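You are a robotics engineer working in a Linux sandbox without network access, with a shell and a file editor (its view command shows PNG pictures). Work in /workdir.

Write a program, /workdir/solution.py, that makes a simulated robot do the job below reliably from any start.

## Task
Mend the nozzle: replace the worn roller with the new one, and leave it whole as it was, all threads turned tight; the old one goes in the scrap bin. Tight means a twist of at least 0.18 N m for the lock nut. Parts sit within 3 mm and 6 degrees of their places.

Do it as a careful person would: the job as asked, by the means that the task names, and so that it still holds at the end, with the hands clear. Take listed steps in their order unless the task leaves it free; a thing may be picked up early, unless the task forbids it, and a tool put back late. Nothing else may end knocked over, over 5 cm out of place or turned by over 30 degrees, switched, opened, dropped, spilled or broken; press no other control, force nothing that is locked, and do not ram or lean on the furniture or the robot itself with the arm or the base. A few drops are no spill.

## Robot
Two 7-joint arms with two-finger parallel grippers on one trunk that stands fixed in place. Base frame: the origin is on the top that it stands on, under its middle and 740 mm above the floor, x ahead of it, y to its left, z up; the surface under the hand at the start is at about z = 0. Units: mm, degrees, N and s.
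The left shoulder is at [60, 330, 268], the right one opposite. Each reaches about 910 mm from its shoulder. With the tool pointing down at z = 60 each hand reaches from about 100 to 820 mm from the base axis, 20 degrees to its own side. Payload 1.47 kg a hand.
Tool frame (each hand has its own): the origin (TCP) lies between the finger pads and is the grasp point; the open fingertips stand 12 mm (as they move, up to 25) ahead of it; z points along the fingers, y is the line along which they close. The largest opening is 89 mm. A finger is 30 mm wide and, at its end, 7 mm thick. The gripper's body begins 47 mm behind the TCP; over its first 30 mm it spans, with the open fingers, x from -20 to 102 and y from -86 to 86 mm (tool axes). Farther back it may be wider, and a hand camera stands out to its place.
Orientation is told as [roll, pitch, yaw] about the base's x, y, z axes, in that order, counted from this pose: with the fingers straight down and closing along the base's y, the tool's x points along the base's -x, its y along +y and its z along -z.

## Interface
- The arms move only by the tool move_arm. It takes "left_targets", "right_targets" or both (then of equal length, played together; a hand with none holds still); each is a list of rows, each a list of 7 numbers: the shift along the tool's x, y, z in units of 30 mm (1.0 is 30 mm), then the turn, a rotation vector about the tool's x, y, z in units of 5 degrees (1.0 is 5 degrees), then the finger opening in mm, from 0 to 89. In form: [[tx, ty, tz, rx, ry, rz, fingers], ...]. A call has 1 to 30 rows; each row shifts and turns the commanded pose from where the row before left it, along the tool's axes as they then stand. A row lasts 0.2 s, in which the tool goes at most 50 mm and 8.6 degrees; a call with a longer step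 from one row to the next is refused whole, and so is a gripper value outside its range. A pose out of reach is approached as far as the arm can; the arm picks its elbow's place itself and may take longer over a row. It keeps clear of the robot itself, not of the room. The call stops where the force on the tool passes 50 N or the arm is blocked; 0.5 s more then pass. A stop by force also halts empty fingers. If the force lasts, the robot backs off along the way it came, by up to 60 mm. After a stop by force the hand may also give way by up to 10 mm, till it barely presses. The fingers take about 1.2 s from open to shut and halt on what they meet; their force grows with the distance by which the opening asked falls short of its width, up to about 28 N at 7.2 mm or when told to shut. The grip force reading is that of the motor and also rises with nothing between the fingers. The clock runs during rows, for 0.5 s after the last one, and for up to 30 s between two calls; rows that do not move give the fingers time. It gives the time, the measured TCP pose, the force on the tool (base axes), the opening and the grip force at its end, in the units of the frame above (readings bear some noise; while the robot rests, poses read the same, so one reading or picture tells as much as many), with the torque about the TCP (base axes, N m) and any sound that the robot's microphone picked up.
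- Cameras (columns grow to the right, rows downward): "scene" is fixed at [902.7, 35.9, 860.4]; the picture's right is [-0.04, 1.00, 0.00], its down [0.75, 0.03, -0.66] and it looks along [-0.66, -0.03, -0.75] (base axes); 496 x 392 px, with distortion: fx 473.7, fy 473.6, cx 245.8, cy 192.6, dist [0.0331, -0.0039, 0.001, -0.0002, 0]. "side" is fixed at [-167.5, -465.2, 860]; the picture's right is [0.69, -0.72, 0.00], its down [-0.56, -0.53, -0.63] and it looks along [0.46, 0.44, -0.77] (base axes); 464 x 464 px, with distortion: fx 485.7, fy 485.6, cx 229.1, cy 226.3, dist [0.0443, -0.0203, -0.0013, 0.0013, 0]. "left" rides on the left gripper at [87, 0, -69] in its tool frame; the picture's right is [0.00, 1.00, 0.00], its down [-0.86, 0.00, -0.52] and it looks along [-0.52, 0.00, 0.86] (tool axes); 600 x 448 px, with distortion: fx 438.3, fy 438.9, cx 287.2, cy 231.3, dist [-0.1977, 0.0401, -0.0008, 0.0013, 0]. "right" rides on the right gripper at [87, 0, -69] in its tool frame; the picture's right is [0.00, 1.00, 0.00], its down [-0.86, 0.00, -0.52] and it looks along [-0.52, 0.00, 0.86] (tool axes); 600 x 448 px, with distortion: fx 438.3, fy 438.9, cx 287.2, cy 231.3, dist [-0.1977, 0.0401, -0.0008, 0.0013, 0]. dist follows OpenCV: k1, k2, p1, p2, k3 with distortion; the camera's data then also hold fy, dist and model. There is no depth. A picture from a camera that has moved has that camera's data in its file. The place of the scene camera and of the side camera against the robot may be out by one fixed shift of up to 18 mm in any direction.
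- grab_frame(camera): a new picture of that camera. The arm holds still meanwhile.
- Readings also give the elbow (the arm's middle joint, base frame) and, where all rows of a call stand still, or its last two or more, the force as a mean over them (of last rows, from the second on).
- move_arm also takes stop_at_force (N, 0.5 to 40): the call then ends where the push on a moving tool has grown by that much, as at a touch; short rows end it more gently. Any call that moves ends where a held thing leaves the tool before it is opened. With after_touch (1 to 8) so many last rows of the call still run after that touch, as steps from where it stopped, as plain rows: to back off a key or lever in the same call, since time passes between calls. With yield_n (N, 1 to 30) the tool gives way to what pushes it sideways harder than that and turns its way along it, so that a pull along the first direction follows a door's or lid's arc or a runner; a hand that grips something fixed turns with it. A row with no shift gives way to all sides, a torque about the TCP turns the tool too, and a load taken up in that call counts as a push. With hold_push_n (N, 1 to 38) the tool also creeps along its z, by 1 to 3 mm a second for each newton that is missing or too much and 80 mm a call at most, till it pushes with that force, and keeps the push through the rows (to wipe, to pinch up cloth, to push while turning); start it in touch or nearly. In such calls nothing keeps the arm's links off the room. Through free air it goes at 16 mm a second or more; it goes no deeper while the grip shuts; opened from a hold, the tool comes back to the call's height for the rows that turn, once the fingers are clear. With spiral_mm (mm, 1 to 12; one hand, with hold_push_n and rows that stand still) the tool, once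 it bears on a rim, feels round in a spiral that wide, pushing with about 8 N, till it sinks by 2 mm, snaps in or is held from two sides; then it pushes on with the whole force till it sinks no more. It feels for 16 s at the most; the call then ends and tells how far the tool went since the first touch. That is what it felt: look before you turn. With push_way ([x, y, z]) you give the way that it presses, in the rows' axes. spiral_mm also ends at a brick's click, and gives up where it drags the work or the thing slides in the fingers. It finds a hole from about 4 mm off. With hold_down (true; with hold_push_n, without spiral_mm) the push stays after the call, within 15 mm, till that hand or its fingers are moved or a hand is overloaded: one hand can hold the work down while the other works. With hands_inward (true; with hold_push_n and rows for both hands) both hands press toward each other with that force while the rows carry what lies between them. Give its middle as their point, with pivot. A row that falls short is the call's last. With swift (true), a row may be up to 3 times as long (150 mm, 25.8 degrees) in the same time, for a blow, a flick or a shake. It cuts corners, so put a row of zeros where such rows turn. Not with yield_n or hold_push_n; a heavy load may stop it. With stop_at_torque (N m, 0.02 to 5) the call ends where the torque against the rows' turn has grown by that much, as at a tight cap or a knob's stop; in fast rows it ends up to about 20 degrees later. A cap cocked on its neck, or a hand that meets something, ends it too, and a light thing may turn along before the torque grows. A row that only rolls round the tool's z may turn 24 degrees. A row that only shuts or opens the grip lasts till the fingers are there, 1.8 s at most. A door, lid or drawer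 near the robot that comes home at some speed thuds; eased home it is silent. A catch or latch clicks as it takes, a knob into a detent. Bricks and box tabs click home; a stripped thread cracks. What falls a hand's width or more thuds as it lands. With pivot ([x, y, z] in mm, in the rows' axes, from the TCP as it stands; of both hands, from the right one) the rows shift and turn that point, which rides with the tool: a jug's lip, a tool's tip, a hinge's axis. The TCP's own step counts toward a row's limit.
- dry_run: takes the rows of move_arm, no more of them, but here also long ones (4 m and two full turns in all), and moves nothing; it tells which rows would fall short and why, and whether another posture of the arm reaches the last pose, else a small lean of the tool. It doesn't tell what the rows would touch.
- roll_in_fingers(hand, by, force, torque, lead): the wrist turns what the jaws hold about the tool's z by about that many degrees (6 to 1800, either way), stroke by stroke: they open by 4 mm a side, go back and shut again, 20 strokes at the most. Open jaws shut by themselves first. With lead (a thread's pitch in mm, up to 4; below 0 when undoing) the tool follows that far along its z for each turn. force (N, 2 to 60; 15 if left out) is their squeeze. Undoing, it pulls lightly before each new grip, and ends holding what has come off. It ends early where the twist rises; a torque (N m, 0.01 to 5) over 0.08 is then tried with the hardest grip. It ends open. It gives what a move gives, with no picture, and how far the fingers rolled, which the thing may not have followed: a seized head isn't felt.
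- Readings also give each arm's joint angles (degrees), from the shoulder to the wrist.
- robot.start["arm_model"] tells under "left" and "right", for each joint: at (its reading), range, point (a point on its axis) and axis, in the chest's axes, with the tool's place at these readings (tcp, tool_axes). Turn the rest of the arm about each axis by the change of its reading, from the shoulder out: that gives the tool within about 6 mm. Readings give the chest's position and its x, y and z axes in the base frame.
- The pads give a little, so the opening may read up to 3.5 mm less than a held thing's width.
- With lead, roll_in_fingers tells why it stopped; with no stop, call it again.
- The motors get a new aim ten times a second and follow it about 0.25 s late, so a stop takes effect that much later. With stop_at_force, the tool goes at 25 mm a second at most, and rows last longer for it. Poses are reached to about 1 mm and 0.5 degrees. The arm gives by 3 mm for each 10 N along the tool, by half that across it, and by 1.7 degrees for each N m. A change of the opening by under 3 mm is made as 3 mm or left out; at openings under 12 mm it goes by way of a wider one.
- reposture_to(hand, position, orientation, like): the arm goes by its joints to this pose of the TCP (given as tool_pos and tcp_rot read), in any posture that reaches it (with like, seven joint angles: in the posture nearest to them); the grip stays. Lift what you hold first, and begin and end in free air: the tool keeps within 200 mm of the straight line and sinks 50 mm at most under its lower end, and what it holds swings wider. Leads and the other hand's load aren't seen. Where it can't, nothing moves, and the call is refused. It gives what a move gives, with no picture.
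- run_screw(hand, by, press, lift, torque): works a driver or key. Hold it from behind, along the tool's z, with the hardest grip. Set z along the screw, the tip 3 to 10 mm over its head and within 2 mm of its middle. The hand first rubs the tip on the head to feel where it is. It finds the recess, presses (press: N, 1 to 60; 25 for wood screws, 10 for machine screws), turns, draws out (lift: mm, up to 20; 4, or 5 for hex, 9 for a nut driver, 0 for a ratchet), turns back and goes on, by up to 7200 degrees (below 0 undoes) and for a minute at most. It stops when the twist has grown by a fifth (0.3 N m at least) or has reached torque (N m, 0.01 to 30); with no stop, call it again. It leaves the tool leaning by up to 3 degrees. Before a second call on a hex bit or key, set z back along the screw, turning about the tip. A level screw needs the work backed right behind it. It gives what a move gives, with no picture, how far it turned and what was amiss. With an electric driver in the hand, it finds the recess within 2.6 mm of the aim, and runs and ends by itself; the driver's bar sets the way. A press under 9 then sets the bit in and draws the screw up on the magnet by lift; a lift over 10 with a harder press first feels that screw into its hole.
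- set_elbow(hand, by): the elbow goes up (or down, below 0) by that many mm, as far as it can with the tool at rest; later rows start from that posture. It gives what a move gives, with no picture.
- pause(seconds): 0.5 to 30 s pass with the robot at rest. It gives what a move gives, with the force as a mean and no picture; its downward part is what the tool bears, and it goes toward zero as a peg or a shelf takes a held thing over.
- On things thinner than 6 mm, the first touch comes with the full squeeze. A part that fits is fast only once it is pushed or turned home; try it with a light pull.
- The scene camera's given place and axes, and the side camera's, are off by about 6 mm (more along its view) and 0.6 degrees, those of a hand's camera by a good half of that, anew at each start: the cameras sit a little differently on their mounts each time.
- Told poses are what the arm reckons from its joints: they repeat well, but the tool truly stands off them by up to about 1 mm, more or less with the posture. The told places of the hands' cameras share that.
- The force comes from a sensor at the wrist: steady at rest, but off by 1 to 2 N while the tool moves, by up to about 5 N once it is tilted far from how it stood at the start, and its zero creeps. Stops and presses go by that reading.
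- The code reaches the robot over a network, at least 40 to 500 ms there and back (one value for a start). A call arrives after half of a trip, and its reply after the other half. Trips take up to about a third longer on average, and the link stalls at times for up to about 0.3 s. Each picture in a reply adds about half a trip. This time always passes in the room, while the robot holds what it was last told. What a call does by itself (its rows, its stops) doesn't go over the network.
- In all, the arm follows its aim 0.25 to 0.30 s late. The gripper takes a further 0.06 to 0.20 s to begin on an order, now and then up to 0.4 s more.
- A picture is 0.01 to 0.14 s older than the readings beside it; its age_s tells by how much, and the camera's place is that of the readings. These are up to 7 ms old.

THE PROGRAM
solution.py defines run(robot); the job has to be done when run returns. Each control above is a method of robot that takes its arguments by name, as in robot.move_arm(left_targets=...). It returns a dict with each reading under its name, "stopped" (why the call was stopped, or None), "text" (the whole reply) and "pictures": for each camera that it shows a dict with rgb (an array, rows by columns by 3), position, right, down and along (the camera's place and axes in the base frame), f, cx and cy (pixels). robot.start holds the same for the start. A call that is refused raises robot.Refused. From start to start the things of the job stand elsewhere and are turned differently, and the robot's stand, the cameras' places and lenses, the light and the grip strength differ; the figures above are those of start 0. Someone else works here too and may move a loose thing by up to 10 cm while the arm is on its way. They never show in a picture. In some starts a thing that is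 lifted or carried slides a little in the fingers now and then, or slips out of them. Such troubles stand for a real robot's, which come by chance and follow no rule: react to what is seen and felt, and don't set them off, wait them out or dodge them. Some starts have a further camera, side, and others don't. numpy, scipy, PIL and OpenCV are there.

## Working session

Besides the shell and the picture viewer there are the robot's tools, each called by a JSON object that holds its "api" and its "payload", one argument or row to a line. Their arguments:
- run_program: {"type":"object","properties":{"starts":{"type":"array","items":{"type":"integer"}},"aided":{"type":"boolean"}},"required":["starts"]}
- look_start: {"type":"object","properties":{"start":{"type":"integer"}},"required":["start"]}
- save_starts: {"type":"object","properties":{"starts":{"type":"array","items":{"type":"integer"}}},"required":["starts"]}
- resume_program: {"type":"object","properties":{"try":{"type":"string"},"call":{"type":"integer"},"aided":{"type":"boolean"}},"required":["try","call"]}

Start 0 reads:
t: 0.0
left_tool_pos: [342.6, 189.3, 338.1]
left_tcp_rot: [0.0, 0.0, -0.1]
left_ft_force: [0.0, 0.0, 0.1]
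left_torque: [0.0, 0.01, 0.01]
left_grip_width: 88.7
left_grasp_force: 0.1
left_joint angles: [52.4, -33.9, -18.6, 127.6, -10.3, 85.0, -142.4]
left_elbow: [-1.0, 437.1, 539.2]
right_tool_pos: [367.4, -135.0, 306.4]
right_tcp_rot: [0.0, 0.0, 0.0]
right_ft_force: [0.0, -0.1, 0.0]
right_torque: [0.01, 0.0, 0.0]
right_grip_width: 88.7
right_grasp_force: 0.1
right_joint angles: [54.6, -23.8, -18.3, 125.9, -7.5, 76.9, -140.5]
right_elbow: [32.2, -399.0, 556.0]
chest position: [0.1, -0.2, 267.8]
chest axes: [[1.0, 0.0, 0.0], [0.0, 1.0, 0.0], [0.0, 0.0, 1.0]]
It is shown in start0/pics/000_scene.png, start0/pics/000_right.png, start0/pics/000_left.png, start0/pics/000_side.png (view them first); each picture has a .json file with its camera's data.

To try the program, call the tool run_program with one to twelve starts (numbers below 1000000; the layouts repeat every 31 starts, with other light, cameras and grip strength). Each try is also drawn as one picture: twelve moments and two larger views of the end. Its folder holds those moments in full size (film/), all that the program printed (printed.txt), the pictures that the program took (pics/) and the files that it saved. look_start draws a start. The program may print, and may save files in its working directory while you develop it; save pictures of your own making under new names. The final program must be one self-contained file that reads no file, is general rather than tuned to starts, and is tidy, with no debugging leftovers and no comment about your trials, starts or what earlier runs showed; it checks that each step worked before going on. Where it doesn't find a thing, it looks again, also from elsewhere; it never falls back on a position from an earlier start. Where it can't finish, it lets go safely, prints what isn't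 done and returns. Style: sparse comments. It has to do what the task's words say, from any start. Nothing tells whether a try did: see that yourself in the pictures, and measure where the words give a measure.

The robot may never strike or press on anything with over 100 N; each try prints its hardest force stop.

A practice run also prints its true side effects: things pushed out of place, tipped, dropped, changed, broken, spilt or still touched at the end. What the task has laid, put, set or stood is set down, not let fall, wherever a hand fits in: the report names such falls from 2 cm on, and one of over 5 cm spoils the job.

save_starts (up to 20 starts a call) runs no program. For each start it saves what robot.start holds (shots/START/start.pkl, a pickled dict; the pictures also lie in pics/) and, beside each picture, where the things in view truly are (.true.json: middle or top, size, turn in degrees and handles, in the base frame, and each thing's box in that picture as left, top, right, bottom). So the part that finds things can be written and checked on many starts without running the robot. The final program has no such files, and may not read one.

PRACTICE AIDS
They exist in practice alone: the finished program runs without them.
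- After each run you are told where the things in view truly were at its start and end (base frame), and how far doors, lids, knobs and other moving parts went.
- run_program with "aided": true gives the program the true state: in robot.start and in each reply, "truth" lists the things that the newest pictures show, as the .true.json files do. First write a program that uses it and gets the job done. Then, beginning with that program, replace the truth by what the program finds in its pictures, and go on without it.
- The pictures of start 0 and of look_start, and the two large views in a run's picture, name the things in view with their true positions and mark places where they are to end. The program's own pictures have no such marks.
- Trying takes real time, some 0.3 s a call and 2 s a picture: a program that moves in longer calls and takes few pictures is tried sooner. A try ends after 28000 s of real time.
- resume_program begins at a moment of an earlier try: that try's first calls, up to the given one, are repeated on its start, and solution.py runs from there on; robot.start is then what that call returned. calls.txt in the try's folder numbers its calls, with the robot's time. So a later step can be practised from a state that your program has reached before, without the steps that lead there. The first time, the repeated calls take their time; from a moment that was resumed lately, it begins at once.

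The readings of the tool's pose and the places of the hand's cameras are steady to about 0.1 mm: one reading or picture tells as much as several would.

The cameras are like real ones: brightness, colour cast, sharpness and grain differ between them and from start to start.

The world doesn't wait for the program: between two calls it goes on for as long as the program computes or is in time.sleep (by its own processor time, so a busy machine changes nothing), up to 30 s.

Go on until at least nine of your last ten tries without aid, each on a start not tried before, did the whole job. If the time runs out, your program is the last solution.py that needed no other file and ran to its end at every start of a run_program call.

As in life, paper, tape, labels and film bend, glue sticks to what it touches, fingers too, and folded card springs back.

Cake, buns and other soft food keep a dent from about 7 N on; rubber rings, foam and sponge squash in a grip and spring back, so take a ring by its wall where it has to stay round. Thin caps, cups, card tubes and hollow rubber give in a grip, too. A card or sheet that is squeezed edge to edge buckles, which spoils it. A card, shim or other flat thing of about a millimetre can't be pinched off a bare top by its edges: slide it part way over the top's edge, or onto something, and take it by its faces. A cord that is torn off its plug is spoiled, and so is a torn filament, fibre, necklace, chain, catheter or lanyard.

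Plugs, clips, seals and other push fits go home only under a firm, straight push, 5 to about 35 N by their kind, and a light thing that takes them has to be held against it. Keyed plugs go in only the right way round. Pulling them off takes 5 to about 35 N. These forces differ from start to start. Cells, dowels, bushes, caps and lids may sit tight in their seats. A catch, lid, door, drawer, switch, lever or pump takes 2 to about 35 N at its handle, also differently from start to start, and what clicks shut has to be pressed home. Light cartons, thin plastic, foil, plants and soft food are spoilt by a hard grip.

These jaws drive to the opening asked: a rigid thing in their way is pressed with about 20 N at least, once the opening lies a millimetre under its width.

```bash
cd /workdir; ls -laR . | head -60; cat start0/pics/*.json
```

```text
.:
total 16
drwxr-xr-x  4 agent agent 4096 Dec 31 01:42 .
drwxr-xr-x 22 root  root  4096 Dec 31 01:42 ..
drwxr-xr-x  2 agent agent 4096 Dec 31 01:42 pics
drwxr-xr-x  3 agent agent 4096 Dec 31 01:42 start0

./pics:
total 8
drwxr-xr-x 2 agent agent 4096 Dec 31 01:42 .
drwxr-xr-x 4 agent agent 4096 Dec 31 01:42 ..

./start0:
total 12
drwxr-xr-x 3 agent agent 4096 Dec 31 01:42 .
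drwxr-xr-x 4 agent agent 4096 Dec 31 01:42 ..
drwxr-xr-x 2 agent agent 4096 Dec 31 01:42 pics

./start0/pics:
total 1356
drwxr-xr-x 2 agent agent   4096 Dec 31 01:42 .
drwxr-xr-x 3 agent agent   4096 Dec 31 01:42 ..
-rw-r--r-- 1 agent agent    267 Jan  1  1970 000_left.json
-rw-r--r-- 1 agent agent 348373 Jan  1  1970 000_left.png
-rw-r--r-- 1 agent agent    273 Jan  1  1970 000_right.json
-rw-r--r-- 1 agent agent 418626 Jan  1  1970 000_right.png
-rw-r--r-- 1 agent agent    272 Jan  1  1970 000_scene.json
-rw-r--r-- 1 agent agent 307073 Jan  1  1970 000_scene.png
-rw-r--r-- 1 agent agent    273 Jan  1  1970 000_side.json
-rw-r--r-- 1 agent agent 279490 Jan  1  1970 000_side.png
{"position": [255.9, 189.0, 407.0], "right": [0.0012, 1.0, 0.003], "down": [0.856, -0.0025, 0.5171], "along": [0.5171, 0.002, -0.856], "f": 438.3, "cx": 287.2, "cy": 231.3, "fy": 438.9, "dist": [-0.1977, 0.0401, -0.0008, 0.0013, 0], "model": "radial", "age_s": 0.036}{"position": [281.1, -135.0, 375.7], "right": [-0.0004, 1.0, 0.0022], "down": [0.8558, -0.0009, 0.5172], "along": [0.5173, 0.0021, -0.8558], "f": 438.3, "cx": 287.2, "cy": 231.3, "fy": 438.9, "dist": [-0.1977, 0.0401, -0.0008, 0.0013, 0], "model": "radial", "age_s": 0.021}{"position": [902.7, 35.9, 860.4], "right": [-0.0418, 0.9991, 0.0], "down": [0.7535, 0.0315, -0.6566], "along": [-0.6561, -0.0275, -0.7542], "f": 473.7, "cx": 245.8, "cy": 192.6, "fy": 473.6, "dist": [0.0331, -0.0039, 0.001, -0.0002, 0], "model": "radial", "age_s": 0.088}{"position": [-167.5, -465.2, 860.0], "right": [0.6919, -0.722, 0.0], "down": [-0.558, -0.5347, -0.6346], "along": [0.4582, 0.439, -0.7728], "f": 485.7, "cx": 229.1, "cy": 226.3, "fy": 485.6, "dist": [0.0443, -0.0203, -0.0013, 0.0013, 0], "model": "radial", "age_s": 0.082}
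```

View /workdir/start0/pics/000_scene.png

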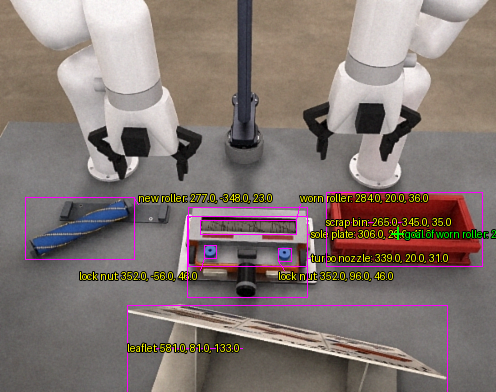

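View /workdir/start0/pics/000_right.png

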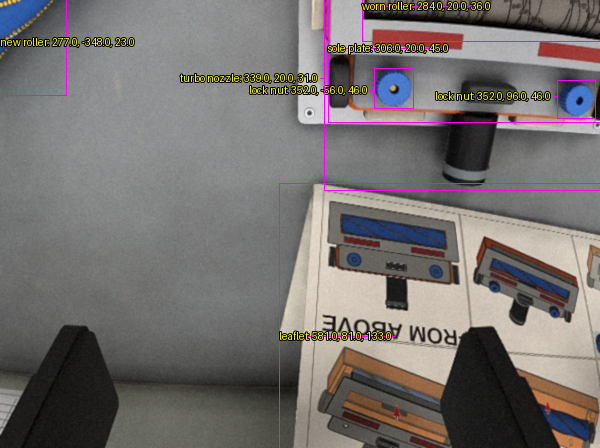

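View /workdir/start0/pics/000_left.png

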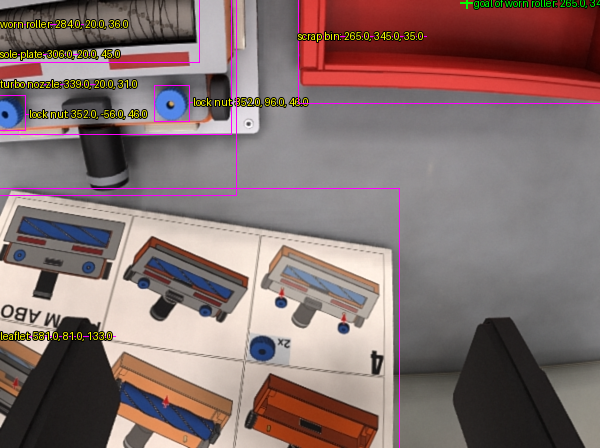

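View /workdir/start0/pics/000_side.png

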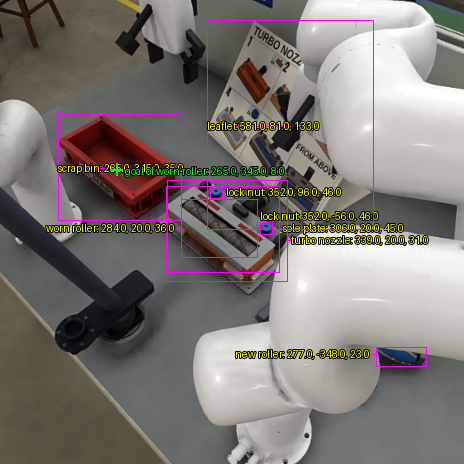

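{"api": "save_starts", "payload": {
  "starts": [0,1,2,3,4,5,6,7,8,9,10,11,12,13,14,15]
}}

```text
shots/0: start.pkl, pics/000_scene.true.json, pics/000_right.true.json, pics/000_left.true.json, pics/000_side.true.json
shots/1: start.pkl, pics/000_scene.true.json, pics/000_right.true.json, pics/000_left.true.json, pics/000_side.true.json
shots/2: start.pkl, pics/000_scene.true.json, pics/000_right.true.json, pics/000_left.true.json, pics/000_side.true.json
shots/3: start.pkl, pics/000_scene.true.json, pics/000_right.true.json, pics/000_left.true.json, pics/000_side.true.json
shots/4: start.pkl, pics/000_scene.true.json, pics/000_right.true.json, pics/000_left.true.json, pics/000_side.true.json
shots/5: start.pkl, pics/000_scene.true.json, pics/000_right.true.json, pics/000_left.true.json, pics/000_side.true.json
shots/6: start.pkl, pics/000_scene.true.json, pics/000_right.true.json, pics/000_left.true.json, pics/000_side.true.json
shots/7: start.pkl, pics/000_scene.true.json, pics/000_right.true.json, pics/000_left.true.json, pics/000_side.true.json
shots/8: start.pkl, pics/000_scene.true.json, pics/000_right.true.json, pics/000_left.true.json, pics/000_side.true.json
shots/9: start.pkl, pics/000_scene.true.json, pics/000_right.true.json, pics/000_left.true.json, pics/000_side.true.json
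shots/10: start.pkl, pics/000_scene.true.json, pics/000_right.true.json, pics/000_left.true.json, pics/000_side.true.json
shots/11: start.pkl, pics/000_scene.true.json, pics/000_right.true.json, pics/000_left.true.json, pics/000_side.true.json
shots/12: start.pkl, pics/000_scene.true.json, pics/000_right.true.json, pics/000_left.true.json, pics/000_side.true.json
shots/13: start.pkl, pics/000_scene.true.json, pics/000_right.true.json, pics/000_left.true.json, pics/000_side.true.json
shots/14: start.pkl, pics/000_scene.true.json, pics/000_right.true.json, pics/000_left.true.json, pics/000_side.true.json
shots/15: start.pkl, pics/000_scene.true.json, pics/000_right.true.json, pics/000_left.true.json, pics/000_side.true.json
```

```bash
cd /workdir; ls -R shots | head -40; nproc; free -g; python3 -c "import cv2,scipy,numpy;print(cv2.__version__,scipy.__version__,numpy.__version__)"; python3 --version; pip list 2>/dev/null | head -50
```

```text
shots:
0
1
10
11
12
13
14
15
2
3
4
5
6
7
8
9

shots/0:
pics
start.pkl

shots/0/pics:
000_left.json
000_left.png
000_left.true.json
000_right.json
000_right.png
000_right.true.json
000_scene.json
000_scene.png
000_scene.true.json
000_side.json
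000_side.png
000_side.true.json

shots/1:
pics
start.pkl

2
               total        used        free      shared  buff/cache   available
Mem:               3           0           3           0           0           3
Swap:              0           0           0
4.12.0 1.16.1 2.3.5
Python 3.13.15
```

{"api": "save_starts", "payload": {
  "starts": [16,17,18,19,20,21,22,23,24,25,26,27,28,29,30]
}}

```text
shots/16: start.pkl, pics/000_scene.true.json, pics/000_right.true.json, pics/000_left.true.json, pics/000_side.true.json
shots/17: start.pkl, pics/000_scene.true.json, pics/000_right.true.json, pics/000_left.true.json, pics/000_side.true.json
shots/18: start.pkl, pics/000_scene.true.json, pics/000_right.true.json, pics/000_left.true.json, pics/000_side.true.json
shots/19: start.pkl, pics/000_scene.true.json, pics/000_right.true.json, pics/000_left.true.json, pics/000_side.true.json
shots/20: start.pkl, pics/000_scene.true.json, pics/000_right.true.json, pics/000_left.true.json, pics/000_side.true.json
shots/21: start.pkl, pics/000_scene.true.json, pics/000_right.true.json, pics/000_left.true.json, pics/000_side.true.json
shots/22: start.pkl, pics/000_scene.true.json, pics/000_right.true.json, pics/000_left.true.json, pics/000_side.true.json
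shots/23: start.pkl, pics/000_scene.true.json, pics/000_right.true.json, pics/000_left.true.json, pics/000_side.true.json
shots/24: start.pkl, pics/000_scene.true.json, pics/000_right.true.json, pics/000_left.true.json, pics/000_side.true.json
shots/25: start.pkl, pics/000_scene.true.json, pics/000_right.true.json, pics/000_left.true.json, pics/000_side.true.json
shots/26: start.pkl, pics/000_scene.true.json, pics/000_right.true.json, pics/000_left.true.json, pics/000_side.true.json
shots/27: start.pkl, pics/000_scene.true.json, pics/000_right.true.json, pics/000_left.true.json, pics/000_side.true.json
shots/28: start.pkl, pics/000_scene.true.json, pics/000_right.true.json, pics/000_left.true.json, pics/000_side.true.json
shots/29: start.pkl, pics/000_scene.true.json, pics/000_right.true.json, pics/000_left.true.json, pics/000_side.true.json
shots/30: start.pkl, pics/000_scene.true.json, pics/000_right.true.json, pics/000_left.true.json, pics/000_side.true.json
```

```bash
cd /workdir; cat shots/0/pics/000_scene.true.json; echo; python3 -c "
import pickle
s=pickle.load(open('shots/0/start.pkl','rb'))
for k,v in s.items():
    if k=='pictures':
        for c,p in v.items(): print(c,{a:(b if a!='rgb' else b.shape) for a,b in p.items()})
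    else: print(k,repr(v))
"
```

```text
{"time_s": 0.0, "things": [{"name": "new roller", "centre": [277.0, -348.0, 23.0], "size": [231.0, 40.0, 40.0], "yaw": 124.0, "tilt": 3, "foot_top_z": [-1.0, 46.0], "box": [25, 197, 134, 259]}, {"name": "sole plate", "centre": [306.0, 20.0, 45.0], "size": [248.0, 130.0, 21.0], "yaw": -90.0, "tilt": 0, "foot_top_z": [34.0, 55.0], "box": [188, 207, 307, 266]}, {"name": "lock nut", "centre": [352.0, 96.0, 46.0], "size": [25.0, 25.0, 18.0], "yaw": -90.0, "tilt": 0, "foot_top_z": [37.0, 54.0], "box": [278, 248, 291, 261]}, {"name": "lock nut", "centre": [352.0, -56.0, 46.0], "size": [25.0, 25.0, 18.0], "yaw": -90.0, "tilt": 0, "foot_top_z": [37.0, 54.0], "box": [204, 245, 216, 258]}, {"name": "worn roller", "centre": [284.0, 20.0, 36.0], "size": [231.0, 40.0, 40.0], "yaw": -90.0, "tilt": 0, "foot_top_z": [16.0, 56.0], "box": [200, 220, 296, 234]}, {"name": "scrap bin", "top": [265.0, 345.0, 8.0], "size": [250.0, 100.0], "yaw": -90.0}, {"name": "turbo nozzle", "centre": [339.0, 20.0, 31.0], "size": [248.0, 187.0, 45.0], "yaw": -90.0, "tilt": 0, "foot_top_z": [8.0, 53.0], "box": [187, 216, 307, 297]}, {"name": "scrap bin", "centre": [265.0, 345.0, 35.0], "size": [290.0, 140.0, 70.0], "yaw": -90.0, "tilt": 0, "foot_top_z": [0.0, 70.0], "box": [326, 192, 482, 266]}, {"name": "leaflet", "centre": [581.0, 81.0, 133.0], "size": [420.0, 193.0, 265.0], "yaw": -100.0, "tilt": 0, "foot_top_z": [0.0, 265.0], "box": [127, 305, 447, 395]}]}
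stopped None
text 't: 0.0\nleft_tool_pos: [342.6, 189.3, 338.1]\nleft_tcp_rot: [0.0, 0.0, -0.1]\nleft_ft_force: [0.0, 0.0, 0.1]\nleft_torque: [0.0, 0.01, 0.01]\nleft_grip_width: 88.7\nleft_grasp_force: 0.1\nleft_joint angles: [52.4, -33.9, -18.6, 127.6, -10.3, 85.0, -142.4]\nleft_elbow: [-1.0, 437.1, 539.2]\nright_tool_pos: [367.4, -135.0, 306.4]\nright_tcp_rot: [0.0, 0.0, 0.0]\nright_ft_force: [0.0, -0.1, 0.0]\nright_torque: [0.01, 0.0, 0.0]\nright_grip_width: 88.7\nright_grasp_force: 0.1\nright_joint angles: [54.6, -23.8, -18.3, 125.9, -7.5, 76.9, -140.5]\nright_elbow: [32.2, -399.0, 556.0]\nchest position: [0.1, -0.2, 267.8]\nchest axes: [[1.0, 0.0, 0.0], [0.0, 1.0, 0.0], [0.0, 0.0, 1.0]]'
t 0.0
left_tool_pos [342.6, 189.3, 338.1]
left_tcp_rot [0.0, 0.0, -0.1]
left_ft_force [0.0, 0.0, 0.1]
left_torque [0.0, 0.01, 0.01]
left_grip_width 88.7
left_grasp_force 0.1
left_joint angles [52.4, -33.9, -18.6, 127.6, -10.3, 85.0, -142.4]
left_elbow [-1.0, 437.1, 539.2]
right_tool_pos [367.4, -135.0, 306.4]
right_tcp_rot [0.0, 0.0, 0.0]
right_ft_force [0.0, -0.1, 0.0]
right_torque [0.01, 0.0, 0.0]
right_grip_width 88.7
right_grasp_force 0.1
right_joint angles [54.6, -23.8, -18.3, 125.9, -7.5, 76.9, -140.5]
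right_elbow [32.2, -399.0, 556.0]
chest position [0.1, -0.2, 267.8]
chest axes [[1.0, 0.0, 0.0], [0.0, 1.0, 0.0], [0.0, 0.0, 1.0]]
scene {'position': array([902.7,  35.9, 860.4]), 'right': array([-0.0418,  0.9991,  0.    ]), 'down': array([ 0.7535,  0.0315, -0.6566]), 'along': array([-0.6561, -0.0275, -0.7542]), 'f': 473.7, 'cx': 245.8, 'cy': 192.6, 'fy': 473.6, 'dist': array([ 0.0331, -0.0039,  0.001 , -0.0002,  0.    ]), 'model': 'radial', 'age_s': 0.088, 'rgb': (392, 496, 3)}
right {'position': array([ 281.1, -135. ,  375.7]), 'right': array([-4.0e-04,  1.0e+00,  2.2e-03]), 'down': array([ 0.8558, -0.0009,  0.5172]), 'along': array([ 0.5173,  0.0021, -0.8558]), 'f': 438.3, 'cx': 287.2, 'cy': 231.3, 'fy': 438.9, 'dist': array([-0.1977,  0.0401, -0.0008,  0.0013,  0.    ]), 'model': 'radial', 'age_s': 0.021, 'rgb': (448, 600, 3)}
left {'position': array([255.9, 189. , 407. ]), 'right': array([0.0012, 1.    , 0.003 ]), 'down': array([ 0.856 , -0.0025,  0.5171]), 'along': array([ 0.5171,  0.002 , -0.856 ]), 'f': 438.3, 'cx': 287.2, 'cy': 231.3, 'fy': 438.9, 'dist': array([-0.1977,  0.0401, -0.0008,  0.0013,  0.    ]), 'model': 'radial', 'age_s': 0.036, 'rgb': (448, 600, 3)}
side {'position': array([-167.5, -465.2,  860. ]), 'right': array([ 0.6919, -0.722 ,  0.    ]), 'down': array([-0.558 , -0.5347, -0.6346]), 'along': array([ 0.4582,  0.439 , -0.7728]), 'f': 485.7, 'cx': 229.1, 'cy': 226.3, 'fy': 485.6, 'dist': array([ 0.0443, -0.0203, -0.0013,  0.0013,  0.    ]), 'model': 'radial', 'age_s': 0.082, 'rgb': (464, 464, 3)}
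arm_model {'left': {'at': [52.39, -33.94, -18.65, 127.64, -10.34, 85.0, -142.42], 'range': [[-175.0, 175.0], [-116.0, 118.0], [-175.0, 175.0], [-3.0, 181.0], [-175.0, 175.0], [-95.0, 178.0], [-175.0, 175.0]], 'point': [[60.0, 330.0, 0.0], [60.0, 330.0, 0.0], [-39.8, 459.6, 243.1], [-1.3, 437.1, 270.9], [282.5, 235.5, 316.8], [282.5, 235.5, 316.8], [342.6, 189.2, 219.7]], 'axis': [[0.0, 0.0, -1.0], [0.7922, 0.6103, 0.0], [0.3407, -0.4423, -0.8297], [0.5887, 0.7884, -0.1785], [-0.7885, 0.6087, 0.0878], [0.6111, 0.7915, 0.0004], [0.0003, -0.0007, 1.0]], 'slides': [False, False, False, False, False, False, False], 'tcp': [342.6, 189.3, 69.9], 'tool_axes': [[-1.0, 0.0016, 0.0003], [0.0016, 1.0, 0.0007], [-0.0003, 0.0007, -1.0]]}, 'right': {'at': [54.64, -23.75, -18.33, 125.91, -7.47, 76.89, -140.53], 'range': [[-175.0, 175.0], [-116.0, 118.0], [-175.0, 175.0], [-3.0, 181.0], [-175.0, 175.0], [-95.0, 178.0], [-175.0, 175.0]], 'point': [[60.0, -330.0, 0.0], [60.0, -330.0, 0.0], [-8.3, -426.2, 268.2], [31.6, -398.6, 288.3], [308.9, -183.2, 285.4], [308.9, -183.2, 285.4], [367.5, -134.9, 188.3]], 'axis': [[0.0, 0.0, 1.0], [-0.8155, 0.5788, 0.0], [-0.2331, -0.3285, 0.9153], [-0.6076, 0.7841, 0.1267], [0.7517, 0.6192, -0.227], [-0.6358, 0.7719, 0.0], [-0.0002, -0.0002, -1.0]], 'slides': [False, False, False, False, False, False, False], 'tcp': [367.5, -134.9, 38.5], 'tool_axes': [[-1.0, -0.0001, 0.0002], [-0.0001, 1.0, -0.0002], [-0.0002, -0.0002, -1.0]]}}
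```

```bash
cd /workdir; mkdir -p tools view; cat > tools/summ.py <<'E'
import json,pickle,numpy as np
for s in range(31):
    d=json.load(open(f'shots/{s}/pics/000_scene.true.json'))
    st=pickle.load(open(f'shots/{s}/start.pkl','rb'))
    print(s,list(st['pictures']),st['left_tool_pos'],st['right_tool_pos'],st['chest position'],st['pictures']['scene']['position'],st['pictures']['scene']['rgb'].shape,st['pictures']['left']['rgb'].shape,st['pictures']['left']['f'])
    for t in d['things']:
        if 'top' in t: continue
        print('    ',t['name'],t['centre'],t['size'],t['yaw'],t['tilt'],t['foot_top_z'])
E
python3 tools/summ.py | cut -c1-200 | head -150
```

```text
0 ['scene', 'right', 'left', 'side'] [342.6, 189.3, 338.1] [367.4, -135.0, 306.4] [0.1, -0.2, 267.8] [902.7  35.9 860.4] (392, 496, 3) (448, 600, 3) 438.3
     new roller [277.0, -348.0, 23.0] [231.0, 40.0, 40.0] 124.0 3 [-1.0, 46.0]
     sole plate [306.0, 20.0, 45.0] [248.0, 130.0, 21.0] -90.0 0 [34.0, 55.0]
     lock nut [352.0, 96.0, 46.0] [25.0, 25.0, 18.0] -90.0 0 [37.0, 54.0]
     lock nut [352.0, -56.0, 46.0] [25.0, 25.0, 18.0] -90.0 0 [37.0, 54.0]
     worn roller [284.0, 20.0, 36.0] [231.0, 40.0, 40.0] -90.0 0 [16.0, 56.0]
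     turbo nozzle [339.0, 20.0, 31.0] [248.0, 187.0, 45.0] -90.0 0 [8.0, 53.0]
     scrap bin [265.0, 345.0, 35.0] [290.0, 140.0, 70.0] -90.0 0 [0.0, 70.0]
     leaflet [581.0, 81.0, 133.0] [420.0, 193.0, 265.0] -100.0 0 [0.0, 265.0]
1 ['scene', 'right', 'left', 'side'] [360.2, 154.7, 320.0] [444.5, -128.1, 266.8] [-0.1, 0.1, 268.1] [ 112.6 -967.2  778.1] (392, 496, 3) (448, 600, 3) 438.3
     new roller [264.0, -239.0, 23.0] [231.0, 40.0, 40.0] 167.0 60 [-7.0, 54.0]
     sole plate [306.0, 20.0, 45.0] [248.0, 130.0, 21.0] -90.0 0 [34.0, 55.0]
     lock nut [352.0, 96.0, 46.0] [25.0, 25.0, 18.0] -90.0 0 [37.0, 54.0]
     lock nut [352.0, -56.0, 46.0] [25.0, 25.0, 18.0] -90.0 0 [37.0, 54.0]
     worn roller [284.0, 20.0, 36.0] [231.0, 40.0, 40.0] -90.0 0 [16.0, 56.0]
     leaflet [594.0, -78.0, 133.0] [420.0, 193.0, 265.0] -78.0 0 [0.0, 265.0]
     turbo nozzle [339.0, 20.0, 31.0] [248.0, 187.0, 45.0] -90.0 0 [8.0, 53.0]
     scrap bin [265.0, 345.0, 35.0] [290.0, 140.0, 70.0] -90.0 0 [0.0, 70.0]
2 ['scene', 'right', 'left', 'side'] [462.6, 12.9, 353.5] [410.8, -492.0, 259.6] [-0.1, 0.2, 268.1] [481.9 587.6 718.8] (392, 496, 3) (448, 600, 3) 438.3
     new roller [171.0, -498.0, 23.0] [231.0, 40.0, 40.0] -141.0 2 [-1.0, 47.0]
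     sole plate [306.0, -130.0, 45.0] [248.0, 130.0, 21.0] -90.0 0 [34.0, 55.0]
     lock nut [352.0, -54.0, 46.0] [25.0, 25.0, 18.0] -90.0 0 [37.0, 54.0]
     lock nut [352.0, -206.0, 46.0] [25.0, 25.0, 18.0] -90.0 0 [37.0, 54.0]
     worn roller [284.0, -130.0, 36.0] [231.0, 40.0, 40.0] -90.0 0 [16.0, 56.0]
     leaflet [613.0, -134.0, 133.0] [420.0, 193.0, 265.0] -98.0 0 [0.0, 265.0]
     turbo nozzle [339.0, -130.0, 31.0] [248.0, 187.0, 45.0] -90.0 0 [8.0, 53.0]
     scrap bin [265.0, 195.0, 35.0] [290.0, 140.0, 70.0] -90.0 0 [0.0, 70.0]
3 ['scene', 'right', 'left', 'side'] [390.3, 41.7, 281.3] [411.6, -339.7, 259.9] [0.0, 0.0, 267.9] [-269.1  258.1  929.1] (392, 496, 3) (448, 600, 3) 438.3
     new roller [146.0, -141.0, 20.0] [231.0, 40.0, 40.0] -101.0 0 [0.0, 40.0]
     sole plate [306.0, -130.0, 45.0] [248.0, 130.0, 21.0] -90.0 0 [34.0, 55.0]
     lock nut [352.0, -54.0, 46.0] [25.0, 25.0, 18.0] -90.0 0 [37.0, 54.0]
     lock nut [352.0, -206.0, 46.0] [25.0, 25.0, 18.0] -90.0 0 [37.0, 54.0]
     worn roller [284.0, -130.0, 36.0] [231.0, 40.0, 40.0] -90.0 0 [16.0, 56.0]
     leaflet [592.0, -260.0, 133.0] [420.0, 193.0, 265.0] -79.0 0 [0.0, 265.0]
     turbo nozzle [338.0, -130.0, 31.0] [248.0, 187.0, 45.0] -90.0 0 [8.0, 53.0]
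     scrap bin [265.0, 195.0, 35.0] [290.0, 140.0, 70.0] -90.0 0 [0.0, 70.0]
4 ['scene', 'right', 'left', 'side'] [445.8, 319.1, 259.5] [455.3, -85.5, 262.2] [-0.1, -0.0, 268.1] [ 78.7 743.1 780.8] (392, 496, 3) (448, 600, 3) 438.3
     new roller [231.0, -198.0, 24.0] [231.0, 40.0, 40.0] 45.0 0 [4.0, 44.0]
     sole plate [306.0, 70.0, 45.0] [248.0, 130.0, 21.0] -90.0 0 [34.0, 55.0]
     lock nut [352.0, 146.0, 46.0] [25.0, 25.0, 18.0] -90.0 0 [37.0, 54.0]
     lock nut [352.0, -6.0, 46.0] [25.0, 25.0, 18.0] -90.0 0 [37.0, 54.0]
     worn roller [284.0, 70.0, 36.0] [231.0, 40.0, 40.0] -90.0 0 [16.0, 56.0]
     leaflet [589.0, -41.0, 133.0] [420.0, 193.0, 265.0] -94.0 0 [0.0, 265.0]
     scrap bin [265.0, 395.0, 35.0] [290.0, 140.0, 70.0] -90.0 0 [0.0, 70.0]
     turbo nozzle [339.0, 70.0, 31.0] [248.0, 187.0, 45.0] -90.0 0 [8.0, 53.0]
5 ['scene', 'right', 'left', 'side'] [371.4, 276.0, 329.6] [382.6, -83.7, 351.3] [0.0, 0.1, 268.2] [-242.6 -236.9  851.7] (392, 496, 3) (448, 600, 3) 438.3
     new roller [154.0, -172.0, 23.0] [231.0, 40.0, 40.0] -36.0 2 [-1.0, 46.0]
     sole plate [306.0, 70.0, 45.0] [248.0, 130.0, 21.0] -90.0 0 [34.0, 55.0]
     lock nut [352.0, 146.0, 46.0] [25.0, 25.0, 18.0] -90.0 0 [37.0, 54.0]
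     lock nut [352.0, -6.0, 46.0] [25.0, 25.0, 18.0] -90.0 0 [37.0, 54.0]
     worn roller [284.0, 70.0, 36.0] [231.0, 40.0, 40.0] -90.0 0 [16.0, 56.0]
     scrap bin [265.0, 395.0, 35.0] [290.0, 140.0, 70.0] -90.0 0 [0.0, 70.0]
     leaflet [567.0, 79.0, 133.0] [420.0, 193.0, 265.0] -93.0 0 [0.0, 265.0]
     turbo nozzle [339.0, 70.0, 31.0] [248.0, 187.0, 45.0] -90.0 0 [8.0, 53.0]
6 ['scene', 'right', 'left', 'side'] [360.2, 153.0, 338.8] [343.8, -187.8, 360.9] [0.2, -0.1, 268.1] [835.1 352.2 722.6] (392, 496, 3) (448, 600, 3) 438.3
     new roller [232.0, -291.0, 24.0] [231.0, 40.0, 40.0] -30.0 0 [4.0, 44.0]
     sole plate [306.0, -30.0, 45.0] [248.0, 130.0, 21.0] -90.0 0 [34.0, 55.0]
     lock nut [352.0, 46.0, 46.0] [25.0, 25.0, 18.0] -90.0 0 [37.0, 54.0]
     lock nut [352.0, -106.0, 46.0] [25.0, 25.0, 18.0] -90.0 0 [37.0, 54.0]
     worn roller [284.0, -30.0, 36.0] [231.0, 40.0, 40.0] -90.0 0 [16.0, 56.0]
     scrap bin [265.0, 295.0, 35.0] [290.0, 140.0, 70.0] -90.0 0 [0.0, 70.0]
     leaflet [578.0, -156.0, 133.0] [420.0, 193.0, 265.0] -89.0 0 [0.0, 265.0]
     turbo nozzle [338.0, -30.0, 31.0] [248.0, 187.0, 45.0] -90.0 0 [8.0, 53.0]
7 ['scene', 'right', 'left', 'side'] [429.6, 316.8, 283.2] [527.0, -86.1, 353.6] [0.1, -0.0, 267.9] [125.9 828.6 671.8] (392, 496, 3) (448, 600, 3) 438.3
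     new roller [252.0, -168.0, 24.0] [231.0, 40.0, 40.0] 38.0 3 [-1.0, 48.0]
     sole plate [306.0, 70.0, 45.0] [248.0, 130.0, 21.0] -90.0 0 [34.0, 55.0]
     lock nut [352.0, 146.0, 46.0] [25.0, 25.0, 18.0] -90.0 0 [37.0, 54.0]
     lock nut [352.0, -6.0, 46.0] [25.0, 25.0, 18.0] -90.0 0 [37.0, 54.0]
     worn roller [284.0, 70.0, 36.0] [231.0, 40.0, 40.0] -90.0 0 [16.0, 56.0]
     leaflet [578.0, 130.0, 133.0] [420.0, 193.0, 265.0] -96.0 0 [0.0, 265.0]
     scrap bin [265.0, 395.0, 35.0] [290.0, 140.0, 70.0] -90.0 0 [0.0, 70.0]
     turbo nozzle [339.0, 70.0, 31.0] [248.0, 187.0, 45.0] -90.0 0 [8.0, 53.0]
8 ['scene', 'right', 'left', 'side'] [460.9, -43.7, 233.1] [383.8, -513.4, 295.6] [-0.1, 0.1, 268.0] [1308.9  -79.5  851.9] (392, 496, 3) (448, 600, 3) 438.3
     new roller [226.0, -470.0, 24.0] [231.0, 40.0, 40.0] 162.0 150 [-3.0, 51.0]
     sole plate [306.0, -130.0, 45.0] [248.0, 130.0, 21.0] -90.0 0 [34.0, 55.0]
     lock nut [352.0, -54.0, 46.0] [25.0, 25.0, 18.0] -90.0 0 [37.0, 54.0]
     lock nut [352.0, -206.0, 46.0] [25.0, 25.0, 18.0] -90.0 0 [37.0, 54.0]
     worn roller [284.0, -130.0, 36.0] [231.0, 40.0, 40.0] -90.0 0 [16.0, 56.0]
     leaflet [603.0, -71.0, 133.0] [420.0, 193.0, 265.0] -97.0 0 [0.0, 265.0]
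     turbo nozzle [339.0, -130.0, 31.0] [248.0, 187.0, 45.0] -90.0 0 [8.0, 53.0]
     scrap bin [265.0, 195.0, 35.0] [290.0, 140.0, 70.0] -90.0 0 [0.0, 70.0]
9 ['scene', 'right', 'left', 'side'] [371.6, 276.1, 340.5] [549.5, -75.2, 270.8] [0.2, 0.0, 267.9] [-15.  546.3 921.9] (392, 496, 3) (448, 600, 3) 438.3
     new roller [297.0, -286.0, 21.0] [231.0, 40.0, 40.0] 102.0 154 [-6.0, 47.0]
     sole plate [306.0, 70.0, 45.0] [248.0, 130.0, 21.0] -90.0 0 [34.0, 55.0]
     lock nut [352.0, 146.0, 46.0] [25.0, 25.0, 18.0] -90.0 0 [37.0, 54.0]
     lock nut [352.0, -6.0, 46.0] [25.0, 25.0, 18.0] -90.0 0 [37.0, 54.0]
     worn roller [284.0, 70.0, 36.0] [231.0, 40.0, 40.0] -90.0 0 [16.0, 56.0]
     leaflet [581.0, 3.0, 133.0] [420.0, 193.0, 265.0] -89.0 0 [0.0, 265.0]
     scrap bin [265.0, 395.0, 35.0] [290.0, 140.0, 70.0] -90.0 0 [0.0, 70.0]
     turbo nozzle [339.0, 70.0, 31.0] [248.0, 187.0, 45.0] -90.0 0 [8.0, 53.0]
10 ['scene', 'right', 'left', 'side'] [389.2, 45.5, 291.4] [389.8, -318.7, 286.1] [0.1, 0.1, 268.0] [862.9  49.5 838.9] (392, 496, 3) (448, 600, 3) 438.3
     new roller [301.0, -427.0, 22.0] [231.0, 40.0, 40.0] -18.0 2 [0.0, 45.0]
     sole plate [306.0, -80.0, 45.0] [248.0, 130.0, 21.0] -90.0 0 [34.0, 55.0]
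     lock nut [352.0, -4.0, 46.0] [25.0, 25.0, 18.0] -90.0 0 [37.0, 54.0]
     lock nut [352.0, -156.0, 46.0] [25.0, 25.0, 18.0] -90.0 0 [37.0, 54.0]
     worn roller [284.0, -80.0, 36.0] [231.0, 40.0, 40.0] -90.0 0 [16.0, 56.0]
     turbo nozzle [338.0, -80.0, 31.0] [248.0, 187.0, 45.0] -90.0 0 [8.0, 53.0]
     leaflet [593.0, -176.0, 133.0] [420.0, 193.0, 265.0] -87.0 0 [0.0, 265.0]
     scrap bin [265.0, 245.0, 35.0] [290.0, 140.0, 70.0] -90.0 0 [0.0, 70.0]
11 ['scene', 'right', 'left', 'side'] [377.5, 103.4, 336.7] [343.5, -187.7, 350.9] [0.1, 0.1, 268.1] [785.8 136.5 913.2] (392, 496, 3) (448, 600, 3) 438.3
     new roller [292.0, -359.0, 22.0] [231.0, 40.0, 40.0] -41.0 2 [-1.0, 46.0]
     sole plate [306.0, -30.0, 45.0] [248.0, 130.0, 21.0] -90.0 0 [34.0, 55.0]
     lock nut [352.0, 46.0, 46.0] [25.0, 25.0, 18.0] -90.0 0 [37.0, 54.0]
     lock nut [352.0, -106.0, 46.0] [25.0, 25.0, 18.0] -90.0 0 [37.0, 54.0]
     worn roller [284.0, -30.0, 36.0] [231.0, 40.0, 40.0] -90.0 0 [16.0, 56.0]
     turbo nozzle [338.0, -30.0, 31.0] [248.0, 187.0, 45.0] -90.0 0 [8.0, 53.0]
     leaflet [600.0, 0.0, 133.0] [420.0, 193.0, 265.0] -81.0 0 [0.0, 265.0]
     scrap bin [265.0, 295.0, 35.0] [290.0, 140.0, 70.0] -90.0 0 [0.0, 70.0]
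12 ['scene', 'right', 'left', 'side'] [387.2, 253.2, 344.2] [384.6, -75.0, 294.7] [0.1, -0.0, 267.9] [800.9 404.4 807.3] (392, 496, 3) (448, 600, 3) 438.3
     new roller [203.0, -161.0, 24.0] [231.0, 40.0, 40.0] -8.0 0 [4.0, 44.0]
     sole plate [306.0, 70.0, 45.0] [248.0, 130.0, 21.0] -90.0 0 [34.0, 55.0]
     lock nut [352.0, 146.0, 46.0] [25.0, 25.0, 18.0] -90.0 0 [37.0, 54.0]
     lock nut [352.0, -6.0, 46.0] [25.0, 25.0, 18.0] -90.0 0 [37.0, 54.0]
     worn roller [284.0, 70.0, 36.0] [231.0, 40.0, 40.0] -90.0 0 [16.0, 56.0]
     turbo nozzle [339.0, 70.0, 31.0] [248.0, 187.0, 45.0] -90.0 0 [8.0, 53.0]
     leaflet [608.0, 52.0, 133.0] [420.0, 193.0, 265.0] -87.0 0 [0.0, 265.0]
     scrap bin [265.0, 395.0, 35.0] [290.0, 140.0, 70.0] -90.0 0 [0.0, 70.0]
13 ['scene', 'right', 'left', 'side'] [381.2, 90.0, 312.8] [415.5, -203.2, 314.3] [0.1, -0.2, 267.9] [997.5 168.3 721.2] (392, 496, 3) (448, 600, 3) 438.3
     new roller [350.0, -388.0, 21.0] [231.0, 40.0, 40.0] -72.0 60 [-6.0, 48.0]
     sole plate [306.0, -30.0, 45.0] [248.0, 130.0, 21.0] -90.0 0 [34.0, 55.0]
     lock nut [352.0, 46.0, 46.0] [25.0, 25.0, 18.0] -90.0 0 [37.0, 54.0]
     lock nut [352.0, -106.0, 46.0] [25.0, 25.0, 18.0] -90.0 0 [37.0, 54.0]
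     worn roller [284.0, -30.0, 36.0] [231.0, 40.0, 40.0] -90.0 0 [16.0, 56.0]
     leaflet [594.0, 54.0, 133.0] [420.0, 193.0, 265.0] -79.0 0 [0.0, 265.0]
     turbo nozzle [338.0, -30.0, 31.0] [248.0, 187.0, 45.0] -90.0 0 [8.0, 53.0]
     scrap bin [265.0, 295.0, 35.0] [290.0, 140.0, 70.0] -90.0 0 [0.0, 70.0]
14 ['scene', 'right', 'left', 'side'] [509.7, 401.3, 296.4] [381.7, -87.7, 287.1] [-0.0, 0.0, 268.1] [-133.4  755.  1168. ] (392, 496, 3) (448, 600, 3) 438.3
     new roller [312.0, -261.0, 22.0] [231.0, 40.0, 40.0] -39.0 2 [-1.0, 45.0]
     sole plate [306.0, 70.0, 45.0] [248.0, 130.0, 21.0] -90.0 0 [34.0, 55.0]
     lock nut [352.0, 146.0, 46.0] [25.0, 25.0, 18.0] -90.0 0 [37.0, 54.0]
     lock nut [352.0, -6.0, 46.0] [25.0, 25.0, 18.0] -90.0 0 [37.0, 54.0]
     worn roller [284.0, 70.0, 36.0] [231.0, 40.0, 40.0] -90.0 0 [16.0, 56.0]
     turbo nozzle [339.0, 70.0, 31.0] [248.0, 187.0, 45.0] -90.0 0 [8.0, 53.0]
     leaflet [604.0, 14.0, 133.0] [420.0, 193.0, 265.0] -95.0 0 [0.0, 265.0]
     scrap bin [265.0, 395.0, 35.0] [290.0, 140.0, 70.0] -90.0 0 [0.0, 70.0]
15 ['scene', 'right', 'left', 'side'] [420.1, 329.5, 278.9] [390.2, -40.0, 291.5] [-0.1, -0.1, 268.0] [ 749.2 -559.4  691.4] (392, 496, 3) (448, 600, 3) 438.3
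     new roller [266.0, -304.0, 20.0] [231.0, 40.0, 40.0] 85.0 2 [-1.0, 41.0]
     sole plate [306.0, 70.0, 45.0] [248.0, 130.0, 21.0] -90.0 0 [34.0, 55.0]
     lock nut [352.0, 146.0, 46.0] [25.0, 25.0, 18.0] -90.0 0 [37.0, 54.0]
     lock nut [352.0, -6.0, 46.0] [25.0, 25.0, 18.0] -90.0 0 [37.0, 54.0]
     worn roller [284.0, 70.0, 36.0] [231.0, 40.0, 40.0] -90.0 0 [16.0, 56.0]
     turbo nozzle [339.0, 70.0, 31.0] [248.0, 187.0, 45.0] -90.0 0 [8.0, 53.0]
     leaflet [571.0, 87.0, 133.0] [420.0, 193.0, 265.0] -92.0 0 [0.0, 265.0]
     scrap bin [265.0, 395.0, 35.0] [290.0, 140.0, 70.0] -90.0 0 [0.0, 70.0]
16 ['scene', 'right', 'left', 'side'] [329.6, 210.4, 363.4] [443.5, -132.1, 285.4] [0.1, -0.2, 268.0] [763.6 296.6 871.1] (392, 496, 3) (448, 600, 3) 438.3
     new roller [225.0, -295.0, 24.0] [231.0, 40.0, 40.0] -43.0 0 [4.0, 44.0]
     sole plate [306.0, 20.0, 45.0] [248.0, 130.0, 21.0] -90.0 0 [34.0, 55.0]
     lock nut [352.0, 96.0, 46.0] [25.0, 25.0, 18.0] -90.0 0 [37.0, 54.0]
     lock nut [352.0, -56.0, 46.0] [25.0, 25.0, 18.0] -90.0 0 [37.0, 54.0]
     worn roller [284.0, 20.0, 36.0] [231.0, 40.0, 40.0] -90.0 0 [16.0, 56.0]
```

```bash
cd /workdir; cat > tools/mont.py <<'E'
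import sys,cv2,numpy as np
def mont(files,out,cols=4,w=496,h=392,labels=None):
    ims=[]
    for i,f in enumerate(files):
        im=cv2.imread(f) if isinstance(f,str) else f
        s=min(w/im.shape[1],h/im.shape[0])
        im=cv2.resize(im,None,fx=s,fy=s,interpolation=cv2.INTER_AREA if s<1 else cv2.INTER_CUBIC)
        c=np.zeros((h,w,3),np.uint8); c[:im.shape[0],:im.shape[1]]=im[:h,:w]
        lab=labels[i] if labels else (f[-32:] if isinstance(f,str) else str(i))
        cv2.putText(c,str(lab),(4,14),0,0.45,(0,255,255),1)
        ims.append(c)
    while len(ims)%cols: ims.append(np.zeros((h,w,3),np.uint8))
    cv2.imwrite(out,np.vstack([np.hstack(ims[i:i+cols]) for i in range(0,len(ims),cols)]))
if __name__=='__main__':
    mont(sys.argv[5:],sys.argv[1],int(sys.argv[2]),int(sys.argv[3]),int(sys.argv[4]))
E
python3 tools/mont.py view/m1.png 4 496 392 $(for i in $(seq 0 15); do echo shots/$i/pics/000_scene.png; done)
python3 tools/mont.py view/m2.png 4 496 392 $(for i in $(seq 16 30); do echo shots/$i/pics/000_scene.png; done)
```

```text
(no output)
```

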